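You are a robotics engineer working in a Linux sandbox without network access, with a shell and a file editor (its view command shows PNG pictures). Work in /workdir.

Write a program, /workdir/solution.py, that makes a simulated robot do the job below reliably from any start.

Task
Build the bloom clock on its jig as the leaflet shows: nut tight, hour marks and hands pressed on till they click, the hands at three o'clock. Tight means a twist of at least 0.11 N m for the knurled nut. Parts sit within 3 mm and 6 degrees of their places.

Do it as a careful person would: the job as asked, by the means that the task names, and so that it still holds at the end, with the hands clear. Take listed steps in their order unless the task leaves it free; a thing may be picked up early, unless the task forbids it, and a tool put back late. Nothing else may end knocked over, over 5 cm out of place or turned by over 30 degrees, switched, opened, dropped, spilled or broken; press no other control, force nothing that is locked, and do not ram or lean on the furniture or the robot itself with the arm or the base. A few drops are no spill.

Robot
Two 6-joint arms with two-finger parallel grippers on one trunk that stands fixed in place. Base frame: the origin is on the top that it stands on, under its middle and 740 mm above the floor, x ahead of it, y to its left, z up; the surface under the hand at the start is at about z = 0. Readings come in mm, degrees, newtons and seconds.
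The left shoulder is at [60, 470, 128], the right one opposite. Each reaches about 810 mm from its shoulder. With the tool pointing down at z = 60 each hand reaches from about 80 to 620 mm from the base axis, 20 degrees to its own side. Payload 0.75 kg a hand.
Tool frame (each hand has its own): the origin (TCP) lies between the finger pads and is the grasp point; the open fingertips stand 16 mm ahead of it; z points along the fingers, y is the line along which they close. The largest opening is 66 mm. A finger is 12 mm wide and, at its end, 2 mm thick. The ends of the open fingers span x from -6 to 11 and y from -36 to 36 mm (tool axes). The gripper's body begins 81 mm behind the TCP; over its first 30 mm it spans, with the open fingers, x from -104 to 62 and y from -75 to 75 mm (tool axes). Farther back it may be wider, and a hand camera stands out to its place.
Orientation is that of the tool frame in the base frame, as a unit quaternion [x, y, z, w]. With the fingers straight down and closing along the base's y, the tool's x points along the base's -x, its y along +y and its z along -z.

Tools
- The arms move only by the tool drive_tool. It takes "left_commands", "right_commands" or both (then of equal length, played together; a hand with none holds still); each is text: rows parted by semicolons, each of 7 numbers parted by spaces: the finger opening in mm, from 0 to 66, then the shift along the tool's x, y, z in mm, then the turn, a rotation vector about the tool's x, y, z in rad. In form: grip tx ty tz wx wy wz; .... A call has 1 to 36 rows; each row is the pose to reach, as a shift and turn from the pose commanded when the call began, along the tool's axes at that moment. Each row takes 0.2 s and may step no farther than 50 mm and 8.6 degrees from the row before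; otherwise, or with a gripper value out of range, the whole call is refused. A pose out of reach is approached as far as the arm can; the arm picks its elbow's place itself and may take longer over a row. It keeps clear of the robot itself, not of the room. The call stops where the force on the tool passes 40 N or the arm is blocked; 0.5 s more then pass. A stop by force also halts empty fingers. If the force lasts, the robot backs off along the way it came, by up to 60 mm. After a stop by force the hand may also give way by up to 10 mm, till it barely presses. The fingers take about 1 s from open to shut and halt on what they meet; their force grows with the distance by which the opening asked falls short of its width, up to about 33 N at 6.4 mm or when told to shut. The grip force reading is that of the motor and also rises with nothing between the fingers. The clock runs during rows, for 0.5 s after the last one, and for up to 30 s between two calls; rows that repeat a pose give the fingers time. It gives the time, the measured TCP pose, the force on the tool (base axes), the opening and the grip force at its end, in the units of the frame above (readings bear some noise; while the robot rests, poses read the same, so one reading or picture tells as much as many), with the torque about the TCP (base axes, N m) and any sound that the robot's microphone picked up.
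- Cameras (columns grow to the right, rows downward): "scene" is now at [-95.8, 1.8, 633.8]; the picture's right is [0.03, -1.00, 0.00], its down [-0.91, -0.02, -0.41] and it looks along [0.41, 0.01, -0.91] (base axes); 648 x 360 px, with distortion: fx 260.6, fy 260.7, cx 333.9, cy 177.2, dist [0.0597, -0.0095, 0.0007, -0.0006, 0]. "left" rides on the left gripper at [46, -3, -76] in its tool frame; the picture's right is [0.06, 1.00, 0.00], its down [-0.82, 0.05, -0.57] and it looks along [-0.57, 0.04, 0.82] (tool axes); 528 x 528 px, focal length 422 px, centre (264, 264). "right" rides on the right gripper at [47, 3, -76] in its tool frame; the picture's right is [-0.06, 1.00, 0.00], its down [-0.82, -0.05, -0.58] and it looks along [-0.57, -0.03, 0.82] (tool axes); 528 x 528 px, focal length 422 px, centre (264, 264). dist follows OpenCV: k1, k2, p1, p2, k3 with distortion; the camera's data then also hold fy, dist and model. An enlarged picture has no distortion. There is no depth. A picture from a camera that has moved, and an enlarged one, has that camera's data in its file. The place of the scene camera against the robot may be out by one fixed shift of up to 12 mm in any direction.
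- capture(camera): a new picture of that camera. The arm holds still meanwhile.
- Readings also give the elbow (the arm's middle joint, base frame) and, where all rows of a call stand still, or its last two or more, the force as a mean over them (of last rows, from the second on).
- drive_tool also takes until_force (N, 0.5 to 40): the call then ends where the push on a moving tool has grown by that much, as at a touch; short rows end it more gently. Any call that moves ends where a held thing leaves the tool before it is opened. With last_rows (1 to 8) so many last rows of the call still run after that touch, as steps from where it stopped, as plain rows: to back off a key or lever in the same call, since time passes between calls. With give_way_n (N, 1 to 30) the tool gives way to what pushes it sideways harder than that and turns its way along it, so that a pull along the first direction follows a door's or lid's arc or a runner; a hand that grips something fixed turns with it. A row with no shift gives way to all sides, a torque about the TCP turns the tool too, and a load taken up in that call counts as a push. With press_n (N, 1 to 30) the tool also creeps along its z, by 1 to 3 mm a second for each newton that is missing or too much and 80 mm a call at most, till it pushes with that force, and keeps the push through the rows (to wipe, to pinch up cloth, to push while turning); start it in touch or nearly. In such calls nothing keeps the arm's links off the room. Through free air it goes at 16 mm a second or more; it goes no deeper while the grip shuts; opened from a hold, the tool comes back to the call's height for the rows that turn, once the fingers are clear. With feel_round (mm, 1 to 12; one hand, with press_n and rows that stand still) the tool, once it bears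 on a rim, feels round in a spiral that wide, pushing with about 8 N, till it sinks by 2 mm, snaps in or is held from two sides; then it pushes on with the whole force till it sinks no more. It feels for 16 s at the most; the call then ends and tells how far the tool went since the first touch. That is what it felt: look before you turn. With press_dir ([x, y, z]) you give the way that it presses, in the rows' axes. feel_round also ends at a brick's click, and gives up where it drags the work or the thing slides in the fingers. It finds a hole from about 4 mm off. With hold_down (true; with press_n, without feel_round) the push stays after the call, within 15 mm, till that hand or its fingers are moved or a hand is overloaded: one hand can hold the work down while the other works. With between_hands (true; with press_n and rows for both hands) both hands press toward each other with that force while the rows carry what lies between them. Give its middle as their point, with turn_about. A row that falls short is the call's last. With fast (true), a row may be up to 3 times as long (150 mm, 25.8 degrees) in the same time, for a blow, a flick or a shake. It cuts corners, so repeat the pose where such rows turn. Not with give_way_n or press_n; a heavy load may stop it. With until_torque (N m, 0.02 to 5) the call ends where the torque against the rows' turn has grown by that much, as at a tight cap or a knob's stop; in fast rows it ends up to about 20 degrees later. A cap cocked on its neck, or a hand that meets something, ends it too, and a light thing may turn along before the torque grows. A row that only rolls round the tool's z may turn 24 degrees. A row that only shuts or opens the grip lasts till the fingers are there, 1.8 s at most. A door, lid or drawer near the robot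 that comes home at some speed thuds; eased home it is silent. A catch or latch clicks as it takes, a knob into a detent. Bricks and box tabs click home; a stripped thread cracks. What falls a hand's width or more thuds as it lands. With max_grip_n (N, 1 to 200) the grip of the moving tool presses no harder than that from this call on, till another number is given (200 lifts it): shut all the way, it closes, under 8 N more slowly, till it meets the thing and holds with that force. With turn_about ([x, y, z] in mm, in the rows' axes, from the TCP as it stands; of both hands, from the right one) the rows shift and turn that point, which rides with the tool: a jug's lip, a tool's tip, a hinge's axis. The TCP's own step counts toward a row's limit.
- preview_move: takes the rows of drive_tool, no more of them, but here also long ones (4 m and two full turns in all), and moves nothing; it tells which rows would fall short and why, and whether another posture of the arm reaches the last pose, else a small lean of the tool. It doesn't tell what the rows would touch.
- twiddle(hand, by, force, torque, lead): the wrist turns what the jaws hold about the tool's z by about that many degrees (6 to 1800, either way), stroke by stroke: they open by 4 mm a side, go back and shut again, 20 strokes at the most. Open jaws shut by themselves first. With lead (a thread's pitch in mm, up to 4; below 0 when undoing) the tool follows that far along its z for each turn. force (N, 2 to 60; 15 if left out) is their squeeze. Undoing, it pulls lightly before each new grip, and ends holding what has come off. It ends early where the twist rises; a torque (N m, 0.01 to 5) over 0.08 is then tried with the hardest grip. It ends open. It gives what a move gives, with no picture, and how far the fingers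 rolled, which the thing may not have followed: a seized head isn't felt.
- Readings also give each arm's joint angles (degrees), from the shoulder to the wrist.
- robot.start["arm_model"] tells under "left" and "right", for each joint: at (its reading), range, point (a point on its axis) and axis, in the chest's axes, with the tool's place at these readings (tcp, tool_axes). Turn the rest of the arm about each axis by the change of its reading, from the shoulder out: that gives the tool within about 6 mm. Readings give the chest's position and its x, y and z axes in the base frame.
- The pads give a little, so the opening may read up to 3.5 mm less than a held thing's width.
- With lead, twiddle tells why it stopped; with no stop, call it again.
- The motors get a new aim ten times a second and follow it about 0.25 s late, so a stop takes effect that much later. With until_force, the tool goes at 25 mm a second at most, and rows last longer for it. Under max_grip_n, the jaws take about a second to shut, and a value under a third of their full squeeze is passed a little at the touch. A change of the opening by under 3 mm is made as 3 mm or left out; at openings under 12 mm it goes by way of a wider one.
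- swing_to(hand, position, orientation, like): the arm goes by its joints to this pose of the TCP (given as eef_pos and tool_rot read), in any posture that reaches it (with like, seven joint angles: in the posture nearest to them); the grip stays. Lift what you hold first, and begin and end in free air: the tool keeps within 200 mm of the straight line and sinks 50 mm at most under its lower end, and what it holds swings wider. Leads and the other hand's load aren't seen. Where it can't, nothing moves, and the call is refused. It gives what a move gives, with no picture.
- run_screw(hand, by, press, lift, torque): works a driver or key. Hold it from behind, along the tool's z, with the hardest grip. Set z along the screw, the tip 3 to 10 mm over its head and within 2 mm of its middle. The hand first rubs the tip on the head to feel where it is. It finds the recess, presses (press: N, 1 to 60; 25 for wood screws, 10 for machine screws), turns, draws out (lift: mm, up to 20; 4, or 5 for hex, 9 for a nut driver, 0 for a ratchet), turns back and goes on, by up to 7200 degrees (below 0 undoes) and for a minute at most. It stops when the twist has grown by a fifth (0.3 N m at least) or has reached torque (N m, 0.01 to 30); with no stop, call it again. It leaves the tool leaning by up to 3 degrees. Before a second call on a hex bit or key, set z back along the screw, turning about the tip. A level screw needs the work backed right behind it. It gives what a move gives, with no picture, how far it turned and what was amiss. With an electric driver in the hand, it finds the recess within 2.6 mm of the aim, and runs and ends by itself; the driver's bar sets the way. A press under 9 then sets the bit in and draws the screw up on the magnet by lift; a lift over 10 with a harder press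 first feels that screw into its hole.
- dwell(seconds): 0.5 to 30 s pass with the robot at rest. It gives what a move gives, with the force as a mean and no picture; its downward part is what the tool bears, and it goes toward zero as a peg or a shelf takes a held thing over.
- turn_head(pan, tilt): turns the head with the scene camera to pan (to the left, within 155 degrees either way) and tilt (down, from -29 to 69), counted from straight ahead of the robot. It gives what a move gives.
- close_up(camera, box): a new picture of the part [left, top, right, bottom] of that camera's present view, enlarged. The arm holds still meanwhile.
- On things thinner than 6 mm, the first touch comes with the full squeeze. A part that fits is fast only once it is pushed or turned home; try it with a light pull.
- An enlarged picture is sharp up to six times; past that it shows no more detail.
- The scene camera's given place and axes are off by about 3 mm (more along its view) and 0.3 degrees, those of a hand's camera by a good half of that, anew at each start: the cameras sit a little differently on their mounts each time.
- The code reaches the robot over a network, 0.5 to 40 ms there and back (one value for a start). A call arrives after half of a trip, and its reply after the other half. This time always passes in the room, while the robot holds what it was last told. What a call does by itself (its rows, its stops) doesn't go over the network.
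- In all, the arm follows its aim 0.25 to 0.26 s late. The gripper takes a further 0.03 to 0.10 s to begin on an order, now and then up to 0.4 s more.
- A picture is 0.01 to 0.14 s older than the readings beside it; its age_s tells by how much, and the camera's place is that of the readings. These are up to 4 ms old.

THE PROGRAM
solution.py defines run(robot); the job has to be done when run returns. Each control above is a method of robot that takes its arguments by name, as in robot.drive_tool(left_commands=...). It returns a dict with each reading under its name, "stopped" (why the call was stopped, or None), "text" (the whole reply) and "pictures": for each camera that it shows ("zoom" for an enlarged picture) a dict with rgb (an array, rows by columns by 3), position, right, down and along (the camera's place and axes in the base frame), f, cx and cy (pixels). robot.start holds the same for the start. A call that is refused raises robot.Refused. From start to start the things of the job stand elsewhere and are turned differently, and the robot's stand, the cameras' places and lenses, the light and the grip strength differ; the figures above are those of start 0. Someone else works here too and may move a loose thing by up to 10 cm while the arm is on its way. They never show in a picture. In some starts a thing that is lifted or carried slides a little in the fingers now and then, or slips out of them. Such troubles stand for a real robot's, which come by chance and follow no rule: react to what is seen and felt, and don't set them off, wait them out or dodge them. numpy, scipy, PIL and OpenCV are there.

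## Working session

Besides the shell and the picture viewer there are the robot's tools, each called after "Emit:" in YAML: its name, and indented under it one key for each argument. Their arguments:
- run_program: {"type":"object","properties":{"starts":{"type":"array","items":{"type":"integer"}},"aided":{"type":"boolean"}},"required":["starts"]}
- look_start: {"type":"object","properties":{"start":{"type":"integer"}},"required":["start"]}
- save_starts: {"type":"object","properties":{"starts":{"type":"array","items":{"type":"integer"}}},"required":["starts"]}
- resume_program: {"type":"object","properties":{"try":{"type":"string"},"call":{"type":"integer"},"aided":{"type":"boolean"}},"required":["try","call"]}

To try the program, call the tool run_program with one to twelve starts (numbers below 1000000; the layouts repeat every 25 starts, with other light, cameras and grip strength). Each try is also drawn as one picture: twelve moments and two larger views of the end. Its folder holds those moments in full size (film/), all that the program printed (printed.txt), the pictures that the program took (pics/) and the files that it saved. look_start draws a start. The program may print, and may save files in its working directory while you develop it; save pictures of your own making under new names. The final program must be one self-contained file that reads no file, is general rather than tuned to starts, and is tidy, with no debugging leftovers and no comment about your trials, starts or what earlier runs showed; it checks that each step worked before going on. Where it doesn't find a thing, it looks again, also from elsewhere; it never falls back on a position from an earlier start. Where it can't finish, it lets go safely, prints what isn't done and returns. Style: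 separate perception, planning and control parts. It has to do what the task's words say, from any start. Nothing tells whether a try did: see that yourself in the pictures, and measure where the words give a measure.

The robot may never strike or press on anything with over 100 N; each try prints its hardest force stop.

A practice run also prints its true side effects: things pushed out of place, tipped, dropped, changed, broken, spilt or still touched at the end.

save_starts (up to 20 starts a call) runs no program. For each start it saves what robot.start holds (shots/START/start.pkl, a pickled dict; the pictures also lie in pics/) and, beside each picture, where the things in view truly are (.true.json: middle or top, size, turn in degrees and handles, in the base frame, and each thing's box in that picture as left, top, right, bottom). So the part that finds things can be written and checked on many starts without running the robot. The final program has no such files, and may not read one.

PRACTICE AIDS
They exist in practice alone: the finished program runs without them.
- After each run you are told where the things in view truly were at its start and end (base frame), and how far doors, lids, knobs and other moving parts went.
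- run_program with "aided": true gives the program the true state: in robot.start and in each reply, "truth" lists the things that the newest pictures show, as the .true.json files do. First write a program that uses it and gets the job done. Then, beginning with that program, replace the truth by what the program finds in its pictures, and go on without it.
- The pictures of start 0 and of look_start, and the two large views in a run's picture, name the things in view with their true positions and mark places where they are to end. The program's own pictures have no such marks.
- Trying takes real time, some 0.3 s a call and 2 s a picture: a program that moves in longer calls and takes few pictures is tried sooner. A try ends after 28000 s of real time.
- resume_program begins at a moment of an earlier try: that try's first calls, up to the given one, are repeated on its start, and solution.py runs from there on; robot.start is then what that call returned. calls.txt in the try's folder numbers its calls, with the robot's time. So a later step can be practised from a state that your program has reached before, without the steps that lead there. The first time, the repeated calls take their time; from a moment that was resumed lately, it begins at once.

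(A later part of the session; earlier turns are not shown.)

```bash
cd /workdir; cat src/d_zedges.py src/e_face.py src/f_survey.py
```

```text
# ======================================================================================
# Perception: fitting outlines to edges
# ======================================================================================
# An outline is a function of a view and a frame. It lists pairs of an image and of the edges to be seen in it.
# An edge is a point and a direction in that frame. A one-channel image is brighter on an edge's left.

LEAST_STEP = 4.0
# Where an outline lies best, the share of its edges in sight that are met there, and how many are in sight.
Fit = namedtuple("Fit", "frame share count")


def evidence(fit):
    return (fit.share - 0.45) * fit.count


def polygon_edges(corners, step, closed=True):
    """Edges at even steps along a polygon."""
    corners = np.asarray(corners, float)
    if closed:
        corners = np.r_[corners, corners[:1]]
    sides = np.diff(corners, axis=0)
    lengths = np.linalg.norm(sides, axis=1)
    ends, count = np.cumsum(lengths), max(3, int(lengths.sum() / step))
    places = (np.arange(count) + 0.5) * ends[-1] / count
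    side = np.searchsorted(ends, places)
    return np.stack([corners[side + 1] - unit(sides[side]) * (ends[side] - places)[:, None], unit(sides[side])], 1)


def circle_edges(radius, height, count):
    return np.stack([circle(radius, height, count), circle(1.0, 0.0, count) @ rot_z(-90)], 1)


def silhouette_edges(view, frame, corners, step, behind=()):
    """The edges that bound a convex body in a picture, but for those within the outline of other bodies."""
    pixels = view.project(apply(frame, corners)).astype(np.float32)
    edges = polygon_edges(corners[cv2.convexHull(pixels, clockwise=True, returnPoints=False).ravel()], step)
    return clear_of(view, frame, edges, behind)


def clear_of(view, frame, edges, bodies):
    return edges[~view.hidden(apply(frame, edges[:, 0]), [apply(frame, body) for body in bodies])]


def edges_in_sight(view, frame, edges):
    """Those edges that can be seen, with their pixels and their normals in the picture."""
    points = apply(frame, edges[:, 0])
    pixels = view.project(points)
    along = unit(view.project(points + 0.01 * edges[:, 1] @ frame[:3, :3].T) - pixels)
    shown = view.shows(pixels, 3) & ~view.hidden(points)
    return edges[shown], pixels[shown], (along[:, ::-1] * [-1, 1])[shown]


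def step_across(before, after):
    return np.linalg.norm(before - after, axis=2) if before.ndim == 3 else before - after


def search_outline(view, outline, frame, reach, grain=0.6):
    """Shifts a frame across the line of sight to where most of its outline meets a step."""
    scale, steps = view.scale(frame[:3, 3]), np.arange(-int(reach / grain), int(reach / grain) + 1) * grain
    shifts = np.stack(np.meshgrid(steps, steps, indexing="ij"), -1).reshape(-1, 1, 2) * scale
    heights = []
    for image, edges in outline(view, frame):
        _, pixels, normals = edges_in_sight(view, frame, edges)
        if len(pixels):
            heights.append(step_across(*(view.sample(image, pixels + shifts + side * grain * scale * normals) for side in (-1, 1))))
    if not heights:
        return Fit(frame, 0.0, 0)
    heights = np.concatenate(heights, 1)
    place, share = peak(np.tanh(heights / 16).mean(1).reshape(len(steps), -1))
    pixel = view.project(frame[:3, 3]) + place * grain * scale
    return Fit(pose(view.eye + view.ray(pixel) * np.linalg.norm(frame[:3, 3] - view.eye), frame[:3, :3]), share, heights.shape[1])


def sharpest_steps(view, image, pixels, normals, span):
    """Looks across edges, this many pixels either way, for the sharpest step: gives its pixel and its height."""
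    steps = np.arange(-14, 15) * span / 12
    lines = pixels[:, None] + steps[:, None] * normals[:, None]
    along = (normals[:, ::-1] * [1, -1])[:, None]
    profiles = np.mean([view.sample(image, lines + aside * along) for aside in (-2, -1, 0, 1, 2)], 0)
    falls = step_across(profiles[:, :-3] + profiles[:, 1:-2], profiles[:, 2:-1] + profiles[:, 3:])
    middles = (steps[:-3] + steps[3:]) / 2
    best = 1 + np.argmax((falls * (1 - 0.4 * (middles / span) ** 2))[:, 1:-1], axis=1)
    before, at, after = (falls[np.arange(len(best)), best + side] for side in (-1, 0, 1))
    fine = np.clip(0.5 * (before - after) / np.minimum(before - 2 * at + after, -1e-9), -1, 1)
    return pixels + (middles[best] + fine * span / 12)[:, None] * normals, at


def fit_outline(views, outline, frame, spreads, reaches=(1.2, 0.6, 0.3)):
    """Moves a thing's frame till its outline lies on the edges in the pictures.

    The spreads tell how far it may shift along each axis of the base frame, and turn about each of its own.
    """
    free, spreads = np.flatnonzero(spreads), np.asarray(spreads, float)
    expected, change = frame, np.zeros(6)

    def changed(values):
        change[free] = values
        return pose(expected[:3, 3] + change[:3], expected[:3, :3] @ nudge(change)[:3, :3])

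    for reach in reaches:
        seen, in_sight = [], 0
        for view in views:
            scale = view.scale(frame[:3, 3])
            for image, edges in outline(view, frame):
                edges, pixels, normals = edges_in_sight(view, frame, edges)
                if len(edges):
                    found, heights = sharpest_steps(view, image, pixels, normals, max(reach * scale, 3.0))
                    clear = heights > LEAST_STEP
                    seen.append((view, edges[clear, 0], found[clear], normals[clear] / max(reach * scale / 5, 0.5)))
                    in_sight += len(edges)
        if sum(len(points) for _, points, _, _ in seen) < 10:
            return Fit(frame, 0.0, 0)

        def misses(values):
            moved = changed(values)
            across = np.concatenate([((view.project(apply(moved, points)) - found) * weights).sum(1)
                                     for view, points, found, weights in seen])
            return np.r_[np.sign(across) * np.sqrt(np.log1p(across ** 2)), 1.5 * values / spreads[free]]

        fit = least_squares(misses, change[free], method="lm", max_nfev=12 * (len(free) + 1))
        frame = changed(fit.x)
    return Fit(frame, float((np.abs(fit.fun[:-len(free)]) < 1.6).sum() / in_sight), in_sight)

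# ======================================================================================
# Perception: the painted face
# ======================================================================================

def ring_image(view):
    return view.channel(0, 1.25, -1)


def search_face(view, guess, reach, variants):
    """Tries variants of a guessed pose, each shifted within reach; gives that at which most hour rings show."""
    per_mm, margin = 1.5, int(reach * 1.5)
    flat = view.flatten(ring_image(view), guess, reach + 100, per_mm)
    answers = {}
    for size, radii in RING_RADII.items():
        answer = np.clip(cv2.filter2D(flat, -1, ring_kernel(*radii, 1.3, per_mm)), -5, 20)
        answers[size] = cv2.GaussianBlur(cv2.dilate(answer, np.ones((3, 3))), (0, 0), 1.0)
    eye, best = apply(inverse(guess), view.eye), (-np.inf,)
    for variant in variants:
        rays = apply(inverse(guess) @ variant, HOUR_HOLES) - eye
        cells = np.round(per_mm * np.clip(eye - rays * eye[2] / rays[:, 2:], -99, 99)[:, :2]).astype(int) + len(flat) // 2
        total = sum(answers[size][row - margin:row + margin + 1, column - margin:column + margin + 1]
                    for size, (row, column) in zip(HOUR_SIZE, cells))
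        place, score = peak(total)
        if score > best[0]:
            best = (score, shifted(variant, guess[:3, :2] @ place / per_mm))
    return best[1]


def face_variants(view, guess, turns, tilts=(0,), scales=(1,)):
    """A guessed pose turned about its axis, tilted toward the camera, and moved along the line of sight."""
    sight = guess[:3, 3] - view.eye
    across = unit(np.cross(sight, UP))
    return [pose(view.eye + scale * sight, nudge(np.r_[0, 0, 0, tilt * across])[:3, :3] @ guess[:3, :3] @ rot_z(turn))
            for turn in turns for tilt in tilts for scale in scales]


def find_rings(view, face, hours, reach):
    """Pixels and strengths of the hour rings, each within reach of where the face's pose puts it."""
    image, pixels, strengths = ring_image(view), [], []
    per_mm = 4.0
    if view.scale(face[:3, 3]) > 1.5 * per_mm:
        per_mm = view.scale(face[:3, 3]) / 1.4
    for hour in hours:
        kernel = ring_kernel(*RING_RADII[HOUR_SIZE[hour]], 1.3, per_mm)
        hole = face @ pose(HOUR_HOLES[hour])
        patch = view.flatten(image, hole, len(kernel) // 2 / per_mm + reach, per_mm)
        place, strength = peak(cv2.matchTemplate(patch, kernel, cv2.TM_CCORR))
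        pixels.append(view.project(apply(hole, [*place / per_mm, 0])))
        strengths.append(strength if view.shows(pixels[-1], 7 * view.scale(hole[:3, 3])) and not view.hidden(apply(hole, circle(5, 0, 6))).any() else 0.0)
    return np.array(pixels), np.array(strengths)


def fit_face(view, face, least=6, reaches=(5, 2, 1)):
    """The face's pose from its hour rings, given a guess within a few mm; None if too few show."""
    hours = np.arange(12)
    for reach in reaches:
        pixels, strengths = find_rings(view, face, hours, reach)
        clear = strengths > max(10.0, 0.55 * np.sort(strengths)[-4])
        if clear.sum() < least:
            return None
        scale = view.scale(face[:3, 3])

        def misses(change):
            return (view.project(apply(face @ nudge(change), HOUR_HOLES[clear])) - pixels[clear]).ravel() / scale

        fit = least_squares(misses, np.zeros(6), loss="cauchy", f_scale=0.08 * reach ** 1.5)
        face = face @ nudge(fit.x)
    return face if (np.hypot(*fit.fun.reshape(-1, 2).T) < 0.3).sum() >= least else None


def locate_hole(view, face, hour):
    """Where an hour's hole is: the likeliest point on the line of sight to its ring."""
    (pixel,), (strength,) = find_rings(view, face, [hour], 4)
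    if strength < 10:
        raise Trouble("an hour's hole is not to be seen")
    ray = view.ray(pixel)
    weighted = ray * [1, 1, 4]
    return view.eye + ray * ((apply(face, HOUR_HOLES[hour]) - view.eye) @ weighted) / (ray @ weighted)


def face_upright(view, face):
    """Turns the face's frame by quarters till its x points to twelve, by the pink in the painting."""
    angles = -3.0 * (np.arange(120) - 2)
    points = np.array([[rot_z(angle)[:, 0] * radius for angle in angles] for radius in (62, 65, 83, 86)])
    pink = view.sample(view.channel(1, 0, -1), view.project(apply(face, points))).mean(0).reshape(24, 5).mean(1)
    likeness = [np.corrcoef(np.roll(pink, -6 * quarter), PINKNESS)[0, 1] for quarter in range(4)]
    return face @ pose(rotation=rot_z(-90 * int(np.argmax(likeness)))) if max(likeness) > 0.5 else None


def spot_face(view, around, reach):
    """The middle of the face's ring of purple paint, to about a centimetre."""
    middle, per_mm = pose(around), 0.5
    red, green, blue = np.moveaxis(view.flatten(view.rgb, middle, reach + FACE_RADIUS, per_mm), -1, 0)
    paint = ((red > 1.3 * green + 3) & (blue > 1.15 * green + 2)).astype(np.float32)
    place, score = peak(cv2.filter2D(paint, -1, ring_kernel(55, FACE_RADIUS, 15, per_mm)))
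    return apply(middle, [*place / per_mm, 0]) if score > 0.2 else None



# ======================================================================================
# Perception: finding things roughly, in an overhead picture in which the table's grey is 100
# ======================================================================================

BENCH_MIDDLE, BENCH_REACH = (BENCH_LOW + BENCH_HIGH) / 2, (BENCH_HIGH - BENCH_LOW).max() / 2


def best_match(view, image, height, kernels, per_mm, middle=BENCH_MIDDLE, reach=BENCH_REACH):
    """The level frame at which one of these kernels, listed by their turn, fits an image best, and how well."""
    rim = max(len(kernel) for kernel in kernels.values()) // 2
    flat = view.flatten(image.astype(np.float32), pose([*middle[:2], height]), reach + rim / per_mm, per_mm)
    matches = {turn: peak(cv2.matchTemplate(flat, kernel, cv2.TM_CCORR)) for turn, kernel in kernels.items()}
    turn = max(matches, key=lambda turn: matches[turn][1])
    return pose([*middle[:2] + matches[turn][0] / per_mm, 0], rot_z(turn)), matches[turn][1]


def patches(view, mask, least, most):
    """The pixels of each patch in a mask whose area on the table lies between these, in square mm."""
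    count, labels, stats, _ = cv2.connectedComponentsWithStats(mask.astype(np.uint8))
    for label in range(1, count):
        left, top, width, height, size = stats[label]
        if least < size / view.scale(view.on_plane([left, top], 0)) ** 2 < most:
            yield np.argwhere(labels[top:top + height, left:left + width] == label)[:, ::-1] + [left + 0.5, top + 0.5]


def values_at(image, pixels):
    return image[pixels[:, 1].astype(int), pixels[:, 0].astype(int)]


def tidied(mask, gaps, specks=1):
    """A mask with its narrow gaps filled and its narrow specks taken away; both widths are in pixels."""
    closed = cv2.morphologyEx(mask.astype(np.uint8), cv2.MORPH_CLOSE, cv2.getStructuringElement(cv2.MORPH_ELLIPSE, (gaps, gaps)))
    return cv2.morphologyEx(closed, cv2.MORPH_OPEN, cv2.getStructuringElement(cv2.MORPH_ELLIPSE, (specks, specks)))


def wood_mask(view):
    return (yellow_share(view) > 0.25) & (view.rgb[..., 1] > 0.6 * view.rgb[..., 0])


def gold_mask(view):
    red, green, _ = np.moveaxis(view.rgb, -1, 0)
    share = yellow_share(view)
    return ((share > 0.61) | (share > 0.3) & (red > 190)) & (green > 0.5 * red)


def find_leaflet(view):
    """The frame in the middle of the leaflet's foot, with x pointing behind it, by its white margin."""
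    kernels = {turn: box_kernel((5, LEAFLET_HALF_WIDTH), 12, turn, 0.4, front_only=True) for turn in range(-24, 25)}
    frame, score = best_match(view, np.clip(view.rgb.min(2) - 95, 0, 30), 0, kernels, 0.4)
    return frame @ pose([-10, 0, 0]) if score > 8 else None


def find_jig(view):
    """The jig's frame, by its round base and its two screws."""
    wood = wood_mask(view)
    frame, score = best_match(view, wood, JIG_TOP, {0: ring_kernel(0, JIG_RADIUS, 12, 0.5)}, 0.5)
    matches = [best_match(view, ~wood, screw[2], {0: ring_kernel(0, 4, 4, 2)}, 2, screw, 18) for screw in apply(frame, JIG_SCREWS)]
    left, right = (screw[:3, 3] for screw, _ in matches)
    if min(score, *(strength for _, strength in matches)) < 0.4 or abs(flat_distance(left, right) - 2 * JIG_SCREWS[0, 1]) > 6:
        return None
    return pose((left + right) / 2, rot_z(heading(left - right) - 90))


def find_board(view, jig):
    """The frame of the board on which some of the parts are laid out."""
    wood = (yellow_share(view) > 0.25).astype(np.float32)
    cv2.fillConvexPoly(wood, view.project(apply(jig, circle(JIG_RADIUS + 3, JIG_TOP))).astype(np.int32), 0)
    kernels = {turn: box_kernel(np.add(BOARD_HALF, 3), 10, turn, 0.3) for turn in range(-42, 43, 3)}
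    frame, score = best_match(view, wood, BOARD_TOP / 2, kernels, 0.3)
    if score < 0.55:
        return None
    corners = box_corners((-BOARD_HALF[0], -BOARD_HALF[1], 0), (*BOARD_HALF, BOARD_TOP))
    image = 100 * yellow_share(view).clip(0, 0.42)
    return fit_outline([view], lambda view, frame: [(image, silhouette_edges(view, frame, corners, 6))],
                       frame, (5, 5, 0, 0, 0, 3), (8, 4, 2)).frame


def find_movement(view, bench):
    """Gold with a dark square case round it."""
    dark = (brightness(view) < 62) & (view.rgb.min(2) > 0.65 * view.rgb.max(2))
    gold = tidied(gold_mask(view), 5)
    kernels = {turn: box_kernel((CASE_HALF + 2, CASE_HALF + 2), 10, turn, 0.5) for turn in range(-45, 45, 5)}
    cases = []
    for pixels in patches(view, gold, 25, 400):
        foot = bench.foot_under(view, pixels.mean(0), 25)
        if view.flatten(dark.astype(np.float32), pose(foot + CASE_TOP * UP), 20, 0.5).mean() > 0.55:
            cases.append((*best_match(view, dark | gold, foot[2] + CASE_TOP / 2, kernels, 0.5, foot, 14), foot[2]))
    return [Part("movement", shifted(frame, height * UP)) for frame, score, height in cases if score > 0.4][:1]


def find_marks(view, bench):
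    """Gold patches, the largest first, each taken to stand upright."""
    sized = []
    for pixels in patches(view, tidied(gold_mask(view), 5, 7), 75, 900):
        foot = bench.foot_under(view, pixels.mean(0), 9)
        if bench.on_board(foot, 8):
            foot = view.on_plane(pixels.mean(0), BOARD_TOP - MARK_PIN + 9) - 9 * UP
        slant = flat_distance(foot, view.eye) / view.eye[2]
        sized.append((len(pixels) / view.scale(foot) ** 2 / (195 + 130 * slant), foot))
    return [Part("large mark" if size > 1 else "small mark", pose(foot)) for size, foot in sorted(sized, key=lambda item: -item[0])]


def find_washer(view, bench):
    washers = []
    for pixels in patches(view, (redness(view) > 20) & (yellow_share(view) > 0.62), 250, 900):
        foot = view.on_plane(pixels.mean(0), WASHER_REST + 1.5) - 1.5 * UP
        if bench.board is None or flat_distance(foot, apply(bench.board, BOARD_POST)) > 12:
            foot = bench.foot_under(view, pixels.mean(0), 1.5)
        washers.append(Part("washer", pose(foot)))
    return washers


def find_hands(view, bench):
    """Teal patches: the hub is where one is thickest, the tip lies farthest from it."""
    mask, hands = (tealness(view) > 22) & (view.rgb[..., 0] < 0.5 * view.rgb[..., 1]), []
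    thickness = cv2.distanceTransform(tidied(mask, 13), cv2.DIST_L2, 5)
    for pixels in patches(view, mask, 220, 1100):
        depth = values_at(thickness, pixels)
        hub = bench.foot_under(view, pixels[depth > 0.8 * depth.max()].mean(0), 4)
        reaches = view.on_plane(pixels, hub[2] + 1) - hub
        tip = reaches[np.argmax(np.linalg.norm(reaches, axis=1))]
        kind = min(BLADE_LENGTH, key=lambda kind: abs(BLADE_LENGTH[kind] - 2 - np.linalg.norm(tip)))
        hands.append(Part(kind, pose(hub, rot_z(heading(tip)))))
    return hands


def find_nut(view, bench):
    """Dark bores with an even grey ring round them, the clearest first."""
    per_mm, light = view.scale(np.zeros(3)), brightness(view)
    grey = (view.rgb.min(2) > 0.75 * view.rgb.max(2)) & (light > 62)
    ring, bore = (np.maximum(ring_kernel(*radii, 1, per_mm), 0) for radii in ((5.5, 9.5), (0, 3.4)))
    shade = cv2.filter2D(light, -1, bore) / (cv2.filter2D(light, -1, ring) + 1)
    likely = (shade < 0.5) & (cv2.filter2D(grey.astype(np.float32), -1, ring) > 0.9)
    spots = sorted(patches(view, likely, 0, 60), key=lambda pixels: values_at(shade, pixels).min())
    return [Part("nut", pose(bench.foot_under(view, pixels.mean(0), 9))) for pixels in spots]


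def find_parts(view, bench):
    """All that looks like a part of the kit and lies where one can."""
    cases = find_movement(view, bench)
    others = [part for find in (find_marks, find_washer, find_hands, find_nut) for part in find(view, bench)
              if not any(flat_distance(part.frame[:3, 3], case.frame[:3, 3]) < 1.2 * CASE_HALF for case in cases)]
    return [part for part in cases + others if bench.may_lie_at(part.frame[:3, 3])]
```

```bash
cd /workdir; cat src/g_close.py src/j_calibration.py src/k_bench.py
```

```text
# ======================================================================================
# Perception: measuring things closely, with a hand's camera
# ======================================================================================

def turned_body(piece):
    return np.concatenate([circle(radius, height, 40) for radius, height in piece])


def case_body():
    return np.concatenate([box_corners(np.subtract(inset, (CASE_HALF, CASE_HALF, 0)), np.subtract((CASE_HALF, CASE_HALF, CASE_TOP), inset))
                           for inset in ((0, 2, 2), (2, 0, 2), (2, 2, 0), (0.6, 0.6, 2), (0.6, 2, 0.6), (2, 0.6, 0.6))])


def blade_body(kind):
    length, width = BLADE_LENGTH[kind], BLADE_HALF_WIDTH[kind]
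    corners = [(0, 2.6), (0.72 * length, width), (length, 0)]
    return np.array([(x, side * y, z) for x, y in corners for side in (-1, 1) for z in (0, 0.9)])


def bodies_of(kind):
    """The corners of each convex body of a part."""
    extra = [case_body()] if kind == "movement" else [blade_body(kind)] if kind in BLADE_LENGTH else []
    return [turned_body(piece) for piece in PIECES[kind]] + extra


def faces_camera(view, frame, height):
    """Whether a camera looks onto the plane at this height in a frame from above, and not at a graze."""
    return unit(apply(inverse(frame), view.eye) - height * UP)[2] > 0.25


def mark_outline(kind, view, frame):
    pin, head = (turned_body(piece) for piece in PIECES[kind])
    (end, foot), (radius, top) = PIECES[kind][0][0], PIECES[kind][1][-1]
    parts = [(goldness(view), silhouette_edges(view, frame, body, 1.0, [other])) for body, other in ((pin, head), (head, pin))]
    if faces_camera(view, frame, top):
        parts.append((view.rgb, circle_edges(radius, top, 24)))
    elif apply(inverse(frame), view.eye)[2] < foot:
        parts.append((view.rgb, np.r_[circle_edges(end, foot, 10), silhouette_edges(view, frame, pin, 1.5)]))
    return parts


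def washer_outline(kind, view, frame):
    return [(redness(view), silhouette_edges(view, frame, turned_body(PIECES[kind][0]), 1.2))]


def nut_outline(kind, view, frame):
    radius, top = PIECES[kind][0][-1]
    return [(view.rgb, np.r_[circle_edges(BORE[kind], top, 32), circle_edges(radius, top, 32)])]


def hand_outline(kind, view, frame):
    hub, blade, (radius, top) = turned_body(PIECES[kind][0]), blade_body(kind), PIECES[kind][0][-1]
    return [(tealness(view), silhouette_edges(view, frame, hub, 1.0, [blade])),
            (tealness(view), silhouette_edges(view, frame, blade, 2.0, [hub])),
            (view.rgb, np.r_[circle_edges(BORE[kind], top, 16), circle_edges(radius, top, 20)])]


def shaft_outline(lowest, view, frame):
    """The movement's threaded bush, its white sleeve and its pin, from a height upward."""
    images = goldness(view), view.channel(-0.6, 0, 1.3), goldness(view)
    shown = [(image, turned_body([(radius, max(height, lowest)) for radius, height in piece]))
             for image, piece in zip(images, PIECES["movement"]) if piece[-1][1] > lowest + 1]
    return [(image, silhouette_edges(view, frame, body, 0.6, [above for _, above in shown[index + 1:]]))
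            for index, (image, body) in enumerate(shown)]


def movement_outline(kind, view, frame):
    shaft = [turned_body(piece) for piece in PIECES[kind]]
    return [(darkness(view), silhouette_edges(view, frame, case_body(), 2.0, shaft))] + shaft_outline(0, view, frame)


OUTLINES = {"small mark": mark_outline, "large mark": mark_outline, "washer": washer_outline, "nut": nut_outline,
            "hour hand": hand_outline, "minute hand": hand_outline, "movement": movement_outline}


def outline_of(kind):
    return partial(OUTLINES[kind], kind)


def jig_outline(view, frame):
    base = turned_body([(JIG_RADIUS, 0), (JIG_RADIUS, JIG_TOP - 0.5)])
    tops = [circle_edges(POST_RADIUS - 0.4, POST_TOP, 12) + [place, np.zeros(3)] for place in circle(POST_CIRCLE, 0, 6)]
    bracket = [(NEST_OUTER, NEST_GAP), (NEST_OUTER, NEST_OUTER), (NEST_GAP, NEST_OUTER),
               (NEST_GAP, NEST_INNER), (NEST_INNER, NEST_INNER), (NEST_INNER, NEST_GAP)]
    tops += [polygon_edges(np.c_[bracket, np.full(6, NEST_TOP)] @ rot_z(turn), 3) for turn in range(0, 360, 90)]
    return [(woodness(view), silhouette_edges(view, frame, base, 6)), (view.rgb, np.concatenate(tops))]


def finger_outline(opening, view, frame):
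    corners = np.array([[-4.2, 0.6, 8], [-1.6, -0.13, 16], [9.0, -0.13, 16], [10.2, 7.3, 6]]) + [0, opening / 2, 0]
    return [(darkness(view), polygon_edges(chain, 0.8, closed=False)) for chain in (corners[::-1], corners * [1, -1, 1])]


def resting(kind, middle, floor, turn):
    """A part that rests on a top with this turn, with its middle over a place."""
    frame = pose(middle, turn) @ pose(-GRIPS[kind].middle * UP)
    lowest = min(apply(frame, turned_body(piece))[:, 2].min() for piece in PIECES[kind])
    return Part(kind, shifted(frame, (floor - lowest) * UP))


def locate_shaft(view, movement, lowest):
    """The movement's frame, shifted level to where its shaft is seen, which is bare from a height upward."""
    outline, middle = partial(shaft_outline, lowest), (lowest + PIECES["movement"][-1][-1][1]) / 2
    seen = apply(search_outline(view, outline, movement, 4, 0.4).frame, middle * UP)
    frame = pose(view.on_plane(view.project(seen), movement[2, 3] + middle) - middle * UP, movement[:3, :3])
    frame, share, _ = fit_outline([view], outline, frame, (1, 1, 0, 0, 0, 0), (0.8, 0.5, 0.3))
    trace("shaft", view, Part("movement", frame), part=Part("movement", movement), share=share)
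    if share < 0.5:
        raise Trouble("the movement's shaft is not to be seen")
    return frame


def ways_to_lie(part):
    """How a part that was found roughly may truly lie."""
    kind, frame = part
    if kind in MARKS:
        middle = middle_of(part)
        floor = min(apply(frame, turned_body(piece))[:, 2].min() for piece in PIECES[kind])
        turns = [np.eye(3), rot_y(180)] + [rot_z(way) @ rot_y(tilt) for tilt in (44, 90) for way in range(0, 360, 15)]
        return [resting(size, middle, floor, turn) for size in MARKS for turn in turns]
    turns = np.arange(-9, 9.1, 1.5) if kind == "movement" or kind in BLADE_LENGTH else [0]
    return [Part(size, frame @ pose(rotation=rot_z(turn))) for size in (BLADE_LENGTH if kind in BLADE_LENGTH else [kind]) for turn in turns]


def ways_to_slip(part, closing):
    """How a part may have turned between fingers that close along a direction."""
    middle = pose(middle_of(part))
    pivots = [middle @ nudge(np.r_[0, 0, 0, angle * closing]) @ inverse(middle) for angle in range(-28, 29, 4)]
    spins = [0] if part.kind in ROUND else np.arange(-24, 24.1, 2)
    return [Part(part.kind, pivot @ part.frame @ pose(rotation=rot_z(spin))) for pivot in pivots for spin in spins]


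def fit_part(view, guesses, reach, tilt=0.0, held=False):
    """The kind and the fit of the best of some guesses.

    The part is sought within reach across the line of sight, and its axis within the tilt.
    Unless it is held, it keeps the height that was guessed.
    """
    found = [(search_outline(view, outline_of(guess.kind), guess.frame, reach), guess) for guess in guesses]
    found.sort(key=lambda item: -evidence(item[0]))
    fits = []
    for (frame, _, _), (kind, guess) in found[:4]:
        if not held:
            frame = pose(view.on_plane(view.project(frame[:3, 3]), guess[2, 3]), frame[:3, :3])
        lean = max(tilt, 5.0 if abs(frame[2, 2]) < 0.9 and len(guesses) > 1 else 0.0)
        spin = 0.0 if kind in ROUND else 3.0
        fits.append((kind, fit_outline([view], outline_of(kind), frame, (2, 2, 2 * held, lean, lean, spin))))
    LOG[:] = [(round(f.share, 2), k[:2], round(angle_between(f.frame[:3, 2], UP))) for k, f in fits]
    return max(fits, key=lambda item: evidence(item[1]))


def measure_part(view, guesses, reach, tilt=0.0, held=False):
    """The best of some guesses, fitted to a picture; None if none of them fits."""
    kind, fit = fit_part(view, guesses, reach, tilt, held)
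    return Part(kind, fit.frame) if fit.share > 0.6 else None


def measure_in_fingers(view, part, closing):
    """A held part as it is seen, also if it has slid or turned; None if it is not there."""
    _, fit = fit_part(view, [part], 5, 3.0, held=True)
    if fit.share < 0.88:
        _, slipped = fit_part(view, ways_to_slip(part, closing), 7, 3.0, held=True)
        LOG[:] = [round(fit.share, 2), round(slipped.share, 2)]
        fit = slipped if evidence(slipped) > evidence(fit) + 3 else fit
    return Part(part.kind, fit.frame) if fit.share > 0.55 else None


# ======================================================================================
# Calibration: where the arms and the cameras truly are
# ======================================================================================

Sighting = namedtuple("Sighting", "camera stated seen place")


class Calibration:
    """The errors of the joints' readings, the arms' bases and the cameras, fitted to sightings of the face and of the fingertips."""

    # How large the errors may be: of each arm's joints, of its base, of its camera, and of the scene camera.
    SPREADS = np.array([[2.5] * 6] * 2 + [[3.5, 3.5, 1.5, 0.35, 0.35, 0.05]] * 2 + [[1.2, 1.2, 2, 0.25, 0.25, 0.25]] * 2
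                       + [[8, 8, 8, 0.3, 0.3, 0.3]])

    def __init__(self, mount_turns):
        self.stated_mounts = {side: pose(CAMERA_PLACE[side], mount_turns[side]) for side in SHOULDER}
        self.forget()

    def forget(self):
        self.errors = np.zeros_like(self.SPREADS)
        self.offsets, self.bases, self.mounts = self.meaning(self.errors)
        self.fingertips = {}
        self.faces = []
        self.heights = []
        self.sightings = []

    def meaning(self, errors):
        """Each arm's true joint angles less its read ones, its base, and each camera's pose in its tool's or stated frame."""
        bases = {side: pose(SHOULDER[side]) @ nudge(error) for side, error in zip(SHOULDER, errors[2:])}
        mounts = {side: self.stated_mounts[side] @ nudge(error) for side, error in zip(SHOULDER, errors[4:])}
        return dict(zip(SHOULDER, errors)), bases, {**mounts, "scene": nudge(errors[6])}

    def add_face(self, face, height):
        """Starts a new place at which the face lies still, with its painted side at a known height."""
        self.faces.append(face)
        self.heights.append(height)

    def add_sighting(self, camera, stated, seen):
        """The face's pose as a camera sees it; `stated` is the scene camera's stated pose, or an arm's read joints."""
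        self.sightings.append(Sighting(camera, stated, seen, len(self.faces) - 1))

    def add_fingertips(self, side, seen):
        """The point between the fingertips as that hand's camera sees it."""
        self.fingertips[side] = seen

    def solve(self):
        """Fits everything anew; gives each sighting's miss in units of its expected scatter."""
        def unpack(values):
            errors, changes = np.split(values.reshape(-1, 6), [len(self.errors)])
            return errors, [face @ nudge(change) for face, change in zip(self.faces, changes)]

        def misses(values):
            errors, faces = unpack(values)
            offsets, bases, mounts = self.meaning(errors)
            result = []
            for camera, stated, seen, place in self.sightings:
                carrier = stated if camera == "scene" else tool_pose(bases[camera], stated + offsets[camera])
                expected = inverse(carrier @ mounts[camera]) @ faces[place]
                turn = np.degrees(cv2.Rodrigues(expected[:3, :3] @ seen[:3, :3].T)[0].ravel())
                miss = np.r_[(expected[:3, 3] - seen[:3, 3]) / (0.1 + 0.0006 * seen[2, 3]), turn / 0.08]
                result.append(miss / (1 + (miss @ miss / 40) ** 2) ** 0.125)
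            result += [(apply(mounts[side], seen) - FINGERTIPS) / 0.2 for side, seen in self.fingertips.items()]
            result += [np.r_[face[:2, 2] / 0.002, (face[2, 3] - height) / 0.15] for face, height in zip(faces, self.heights)]
            return np.concatenate(result + [(errors / self.SPREADS).ravel()])

        start = np.r_[self.errors.ravel(), np.zeros(6 * len(self.faces))]
        fit = least_squares(misses, start, method="lm", max_nfev=5 * (len(start) + 1))
        self.errors, self.faces = unpack(fit.x)
        self.offsets, self.bases, self.mounts = self.meaning(self.errors)
        return np.sqrt((fit.fun[:6 * len(self.sightings)].reshape(-1, 6) ** 2).mean(1))


# ======================================================================================
# Planning: what stands where, and how near an arm comes to it
# ======================================================================================

class Solid:
    """A convex obstacle: all that lies behind some planes and, given a radius, within that of its frame's z."""

    def __init__(self, frame, planes, radius=None, margin=0.0):
        self.back, self.planes, self.radius, self.margin = inverse(frame), np.array(planes, float), radius, margin

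    @classmethod
    def box(cls, frame, low, high, margin=0.0):
        return cls(frame, np.c_[np.r_[-np.eye(3), np.eye(3)], np.r_[np.negative(low), high]], None, margin)

    @classmethod
    def drum(cls, frame, radius, bottom, top, margin=0.0):
        return cls(frame, [[0, 0, -1, -bottom], [0, 0, 1, top]], radius, margin)

    def distance(self, points):
        local = apply(self.back, points)
        beyond = local @ self.planes[:, :3].T - self.planes[:, 3]
        if self.radius is not None:
            beyond = np.c_[beyond, np.hypot(local[:, 0], local[:, 1]) - self.radius]
        return np.sqrt((np.maximum(beyond, 0) ** 2).sum(1)) + np.minimum(beyond.max(1), 0) - self.margin


def part_solids(part, margin=0.0):
    solids = [Solid.drum(part.frame, max(radius for radius, _ in piece), piece[0][1], piece[-1][1], margin) for piece in PIECES[part.kind]]
    if part.kind == "movement":
        solids.append(Solid.box(part.frame, (-CASE_HALF, -CASE_HALF, 0), (CASE_HALF, CASE_HALF, CASE_TOP), margin))
    if part.kind in BLADE_LENGTH:
        solids.append(Solid.box(part.frame, (0, -5, 0), (BLADE_LENGTH[part.kind], 5, 1.5), margin))
    return solids


def box_skin(low, high, step):
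    """Points on the surface of a box."""
    lines = [np.linspace(a, b, int((b - a) / step) + 2) for a, b in zip(low, high)]
    points = np.array(list(product(*lines)))
    return points[np.any((points == low) | (points == high), axis=1)]


@lru_cache(maxsize=None)
def hand_balls(opening):
    """Balls (x, y, z, radius) that stand for a hand; the radii also allow for errors in its turn."""
    balls = [np.c_[skin, np.full(len(skin), 5.0)] for skin in (box_skin(*box, 15) for box in HAND_BOXES)]
    for height in (0, 3, 6, 10, 15, 21, 28, 36, 44, 52, 61, 70, 80, 92):
        least, most, inner, outer = (np.interp(height, FINGER[:, 0], column) for column in FINGER.T[1:])
        section = np.unique(box_skin((least, inner, 0), (most, outer, 0), 5 + height / 8), axis=0)
        for side in (-1, 1):
            balls.append(np.c_[section[:, 0], side * (section[:, 1] + opening / 2),
                               np.tile([FINGERTIP_Z - height, 0.05 * height], (len(section), 1))])
    return np.concatenate(balls)


def part_balls(part):
    """Balls that stand for a part that is carried."""
    points = [circle(radius, height, 8) for piece in PIECES[part.kind] for radius, height in piece]
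    if part.kind == "movement":
        points.append(box_skin((-CASE_HALF, -CASE_HALF, 0), (CASE_HALF, CASE_HALF, CASE_TOP), 9))
    if part.kind in BLADE_LENGTH:
        points.append(box_skin((0, -4, 0), (BLADE_LENGTH[part.kind], 4, 1), 6))
    points = apply(part.frame, np.concatenate(points))
    return np.c_[points, np.zeros(len(points))]


class Bench:
    """What is known of the table and the things on it."""

    def __init__(self):
        self.leaflet = self.jig = self.board = self.face = self.face_rest = None
        self.loose = []
        self.examined = []
        self.fitted = []

    def replace(self, old, new):
        """Puts a closer measure of a loose part, or nothing, in the place of an older one."""
        self.loose = [part for part in self.loose if part is not old] + [new] * (new is not None)
        self.examined += [new] * (new is not None)

    def on_board(self, point, inset=0.0):
        return self.board is not None and np.all(np.abs(apply(inverse(self.board), point)[:2]) < np.subtract(BOARD_HALF, inset))

    def on_face(self, point, inset=0.0):
        return self.face is not None and flat_distance(point, self.face[:3, 3]) < FACE_RADIUS - inset

    def on_jig(self, point, inset=0.0):
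        return self.jig is not None and flat_distance(point, self.jig[:3, 3]) < JIG_RADIUS - inset

    def foot_under(self, view, pixel, rise):
        """The foot of a thing of which a pixel shows a point this high, on the first top that can bear it."""
        tops = [(BOARD_TOP, self.on_board), (JIG_TOP, self.on_jig)]
        if self.face is not None:
            tops.insert(0, (self.face[2, 3], self.on_face))
        for height, bears in tops:
            if bears(view.on_plane(pixel, height + rise), 3):
                return view.on_plane(pixel, height + rise) - rise * UP
        return view.on_plane(pixel, rise) - rise * UP

    def may_lie_at(self, point):
        """Whether a loose part may lie here: in the open, and where none has been fitted."""
        return (min(solid.distance(point[None] + 20 * UP)[0] for solid in self.room()) > -10 and point[1] < BENCH_HIGH[1] - 60
                and all(flat_distance(point, part.frame[:3, 3]) > 12 for part in self.fitted))

    def room(self):
        """The bounds of the work space, the robot's own feet and the leaflet."""
        solids = [Solid(pose(), [[0, 1, 0, BENCH_LOW[1]]], margin=15), Solid.drum(pose(), 45, 0, 700, 10),
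                  Solid(pose(), [[0, -1, 0, -285], [0, 0, 1, 25]], margin=5), Solid(pose([480, 400, 0]), [[*rot_y(25) @ [-1, 0, 0], 0], [0, -1, 0, 0]], margin=5)]
        solids += [Solid.drum(pose(shoulder * [1, 1, 0]), radius, 0, top, 5) for shoulder in SHOULDER.values()
                   for radius, top in ((103, 20), (80, 165))]
        if self.leaflet is not None:
            solids.append(Solid(self.leaflet, [[*rot_y(LEAFLET_LEAN) @ [-1, 0, 0], 0], [0, 0, 1, LEAFLET_HEIGHT],
                                               [0, 1, 0, LEAFLET_HALF_WIDTH + 8], [0, -1, 0, LEAFLET_HALF_WIDTH + 8]], margin=5))
        return solids

    def solids(self, without=(), face=True):
        """All obstacles but some parts."""
        return self.things(without, face) + [Solid(pose(), [[0, 0, 1, 0]])]

    def things(self, without=(), face=True):
        """The same but for the table."""
        solids = self.room()
        if self.jig is not None:
            solids += [Solid.drum(self.jig, JIG_RADIUS, 0, JIG_TOP),
                       Solid.box(self.jig, (-NEST_OUTER, -NEST_OUTER, 0), (NEST_OUTER, NEST_OUTER, NEST_TOP))]
            solids += [Solid.drum(self.jig @ pose(place), POST_RADIUS, 0, POST_TOP) for place in circle(POST_CIRCLE, 0, 6)]
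        if self.board is not None:
            solids += [Solid.box(self.board, (-BOARD_HALF[0], -BOARD_HALF[1], 0), (*BOARD_HALF, BOARD_TOP)),
                       Solid.drum(self.board @ pose(BOARD_POST), 6, 0, WASHER_REST)]
        if self.face_rest is not None:
            solids.append(Solid.drum(self.face_rest, FACE_REST_RADIUS, 0, FACE_REST_TOP))
        if self.face is not None and face:
            solids.append(Solid.drum(self.face, FACE_RADIUS, -FACE_THICKNESS, 0))
        for parts, margin in ((self.loose, 1.5), (self.fitted, 0.0)):
            solids += [solid for part in parts if not any(part is other for other in without) for solid in part_solids(part, margin)]
        return solids


def clearance(solids, base, joints, opening, held=None, enough=30.0):
    """How near an arm comes to obstacles, counted up to what is enough; `held` is a part in its tool frame."""
    elbow, wrist, tool = arm_chain(base, joints)
    balls = hand_balls(round(opening))
    if held is not None:
        balls = np.concatenate([balls, part_balls(held)])
    points = np.concatenate([apply(tool, balls[:, :3]), np.linspace(elbow, wrist, 8)])
    radii = np.r_[balls[:, 3], np.full(8, LINK_RADIUS)]
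    # Only what comes near a few large balls round the hand has to be looked at closely.
    coarse = np.concatenate([apply(tool, [[0, 0, 0], [-15, 0, -110]]), np.linspace(elbow, wrist, 4)])
    sizes = np.array([100, 130, 90, 90, 90, 90])
    return min([enough] + [(solid.distance(points) - radii).min() for solid in solids
                           if (solid.distance(coarse) - sizes).min() < enough])
```

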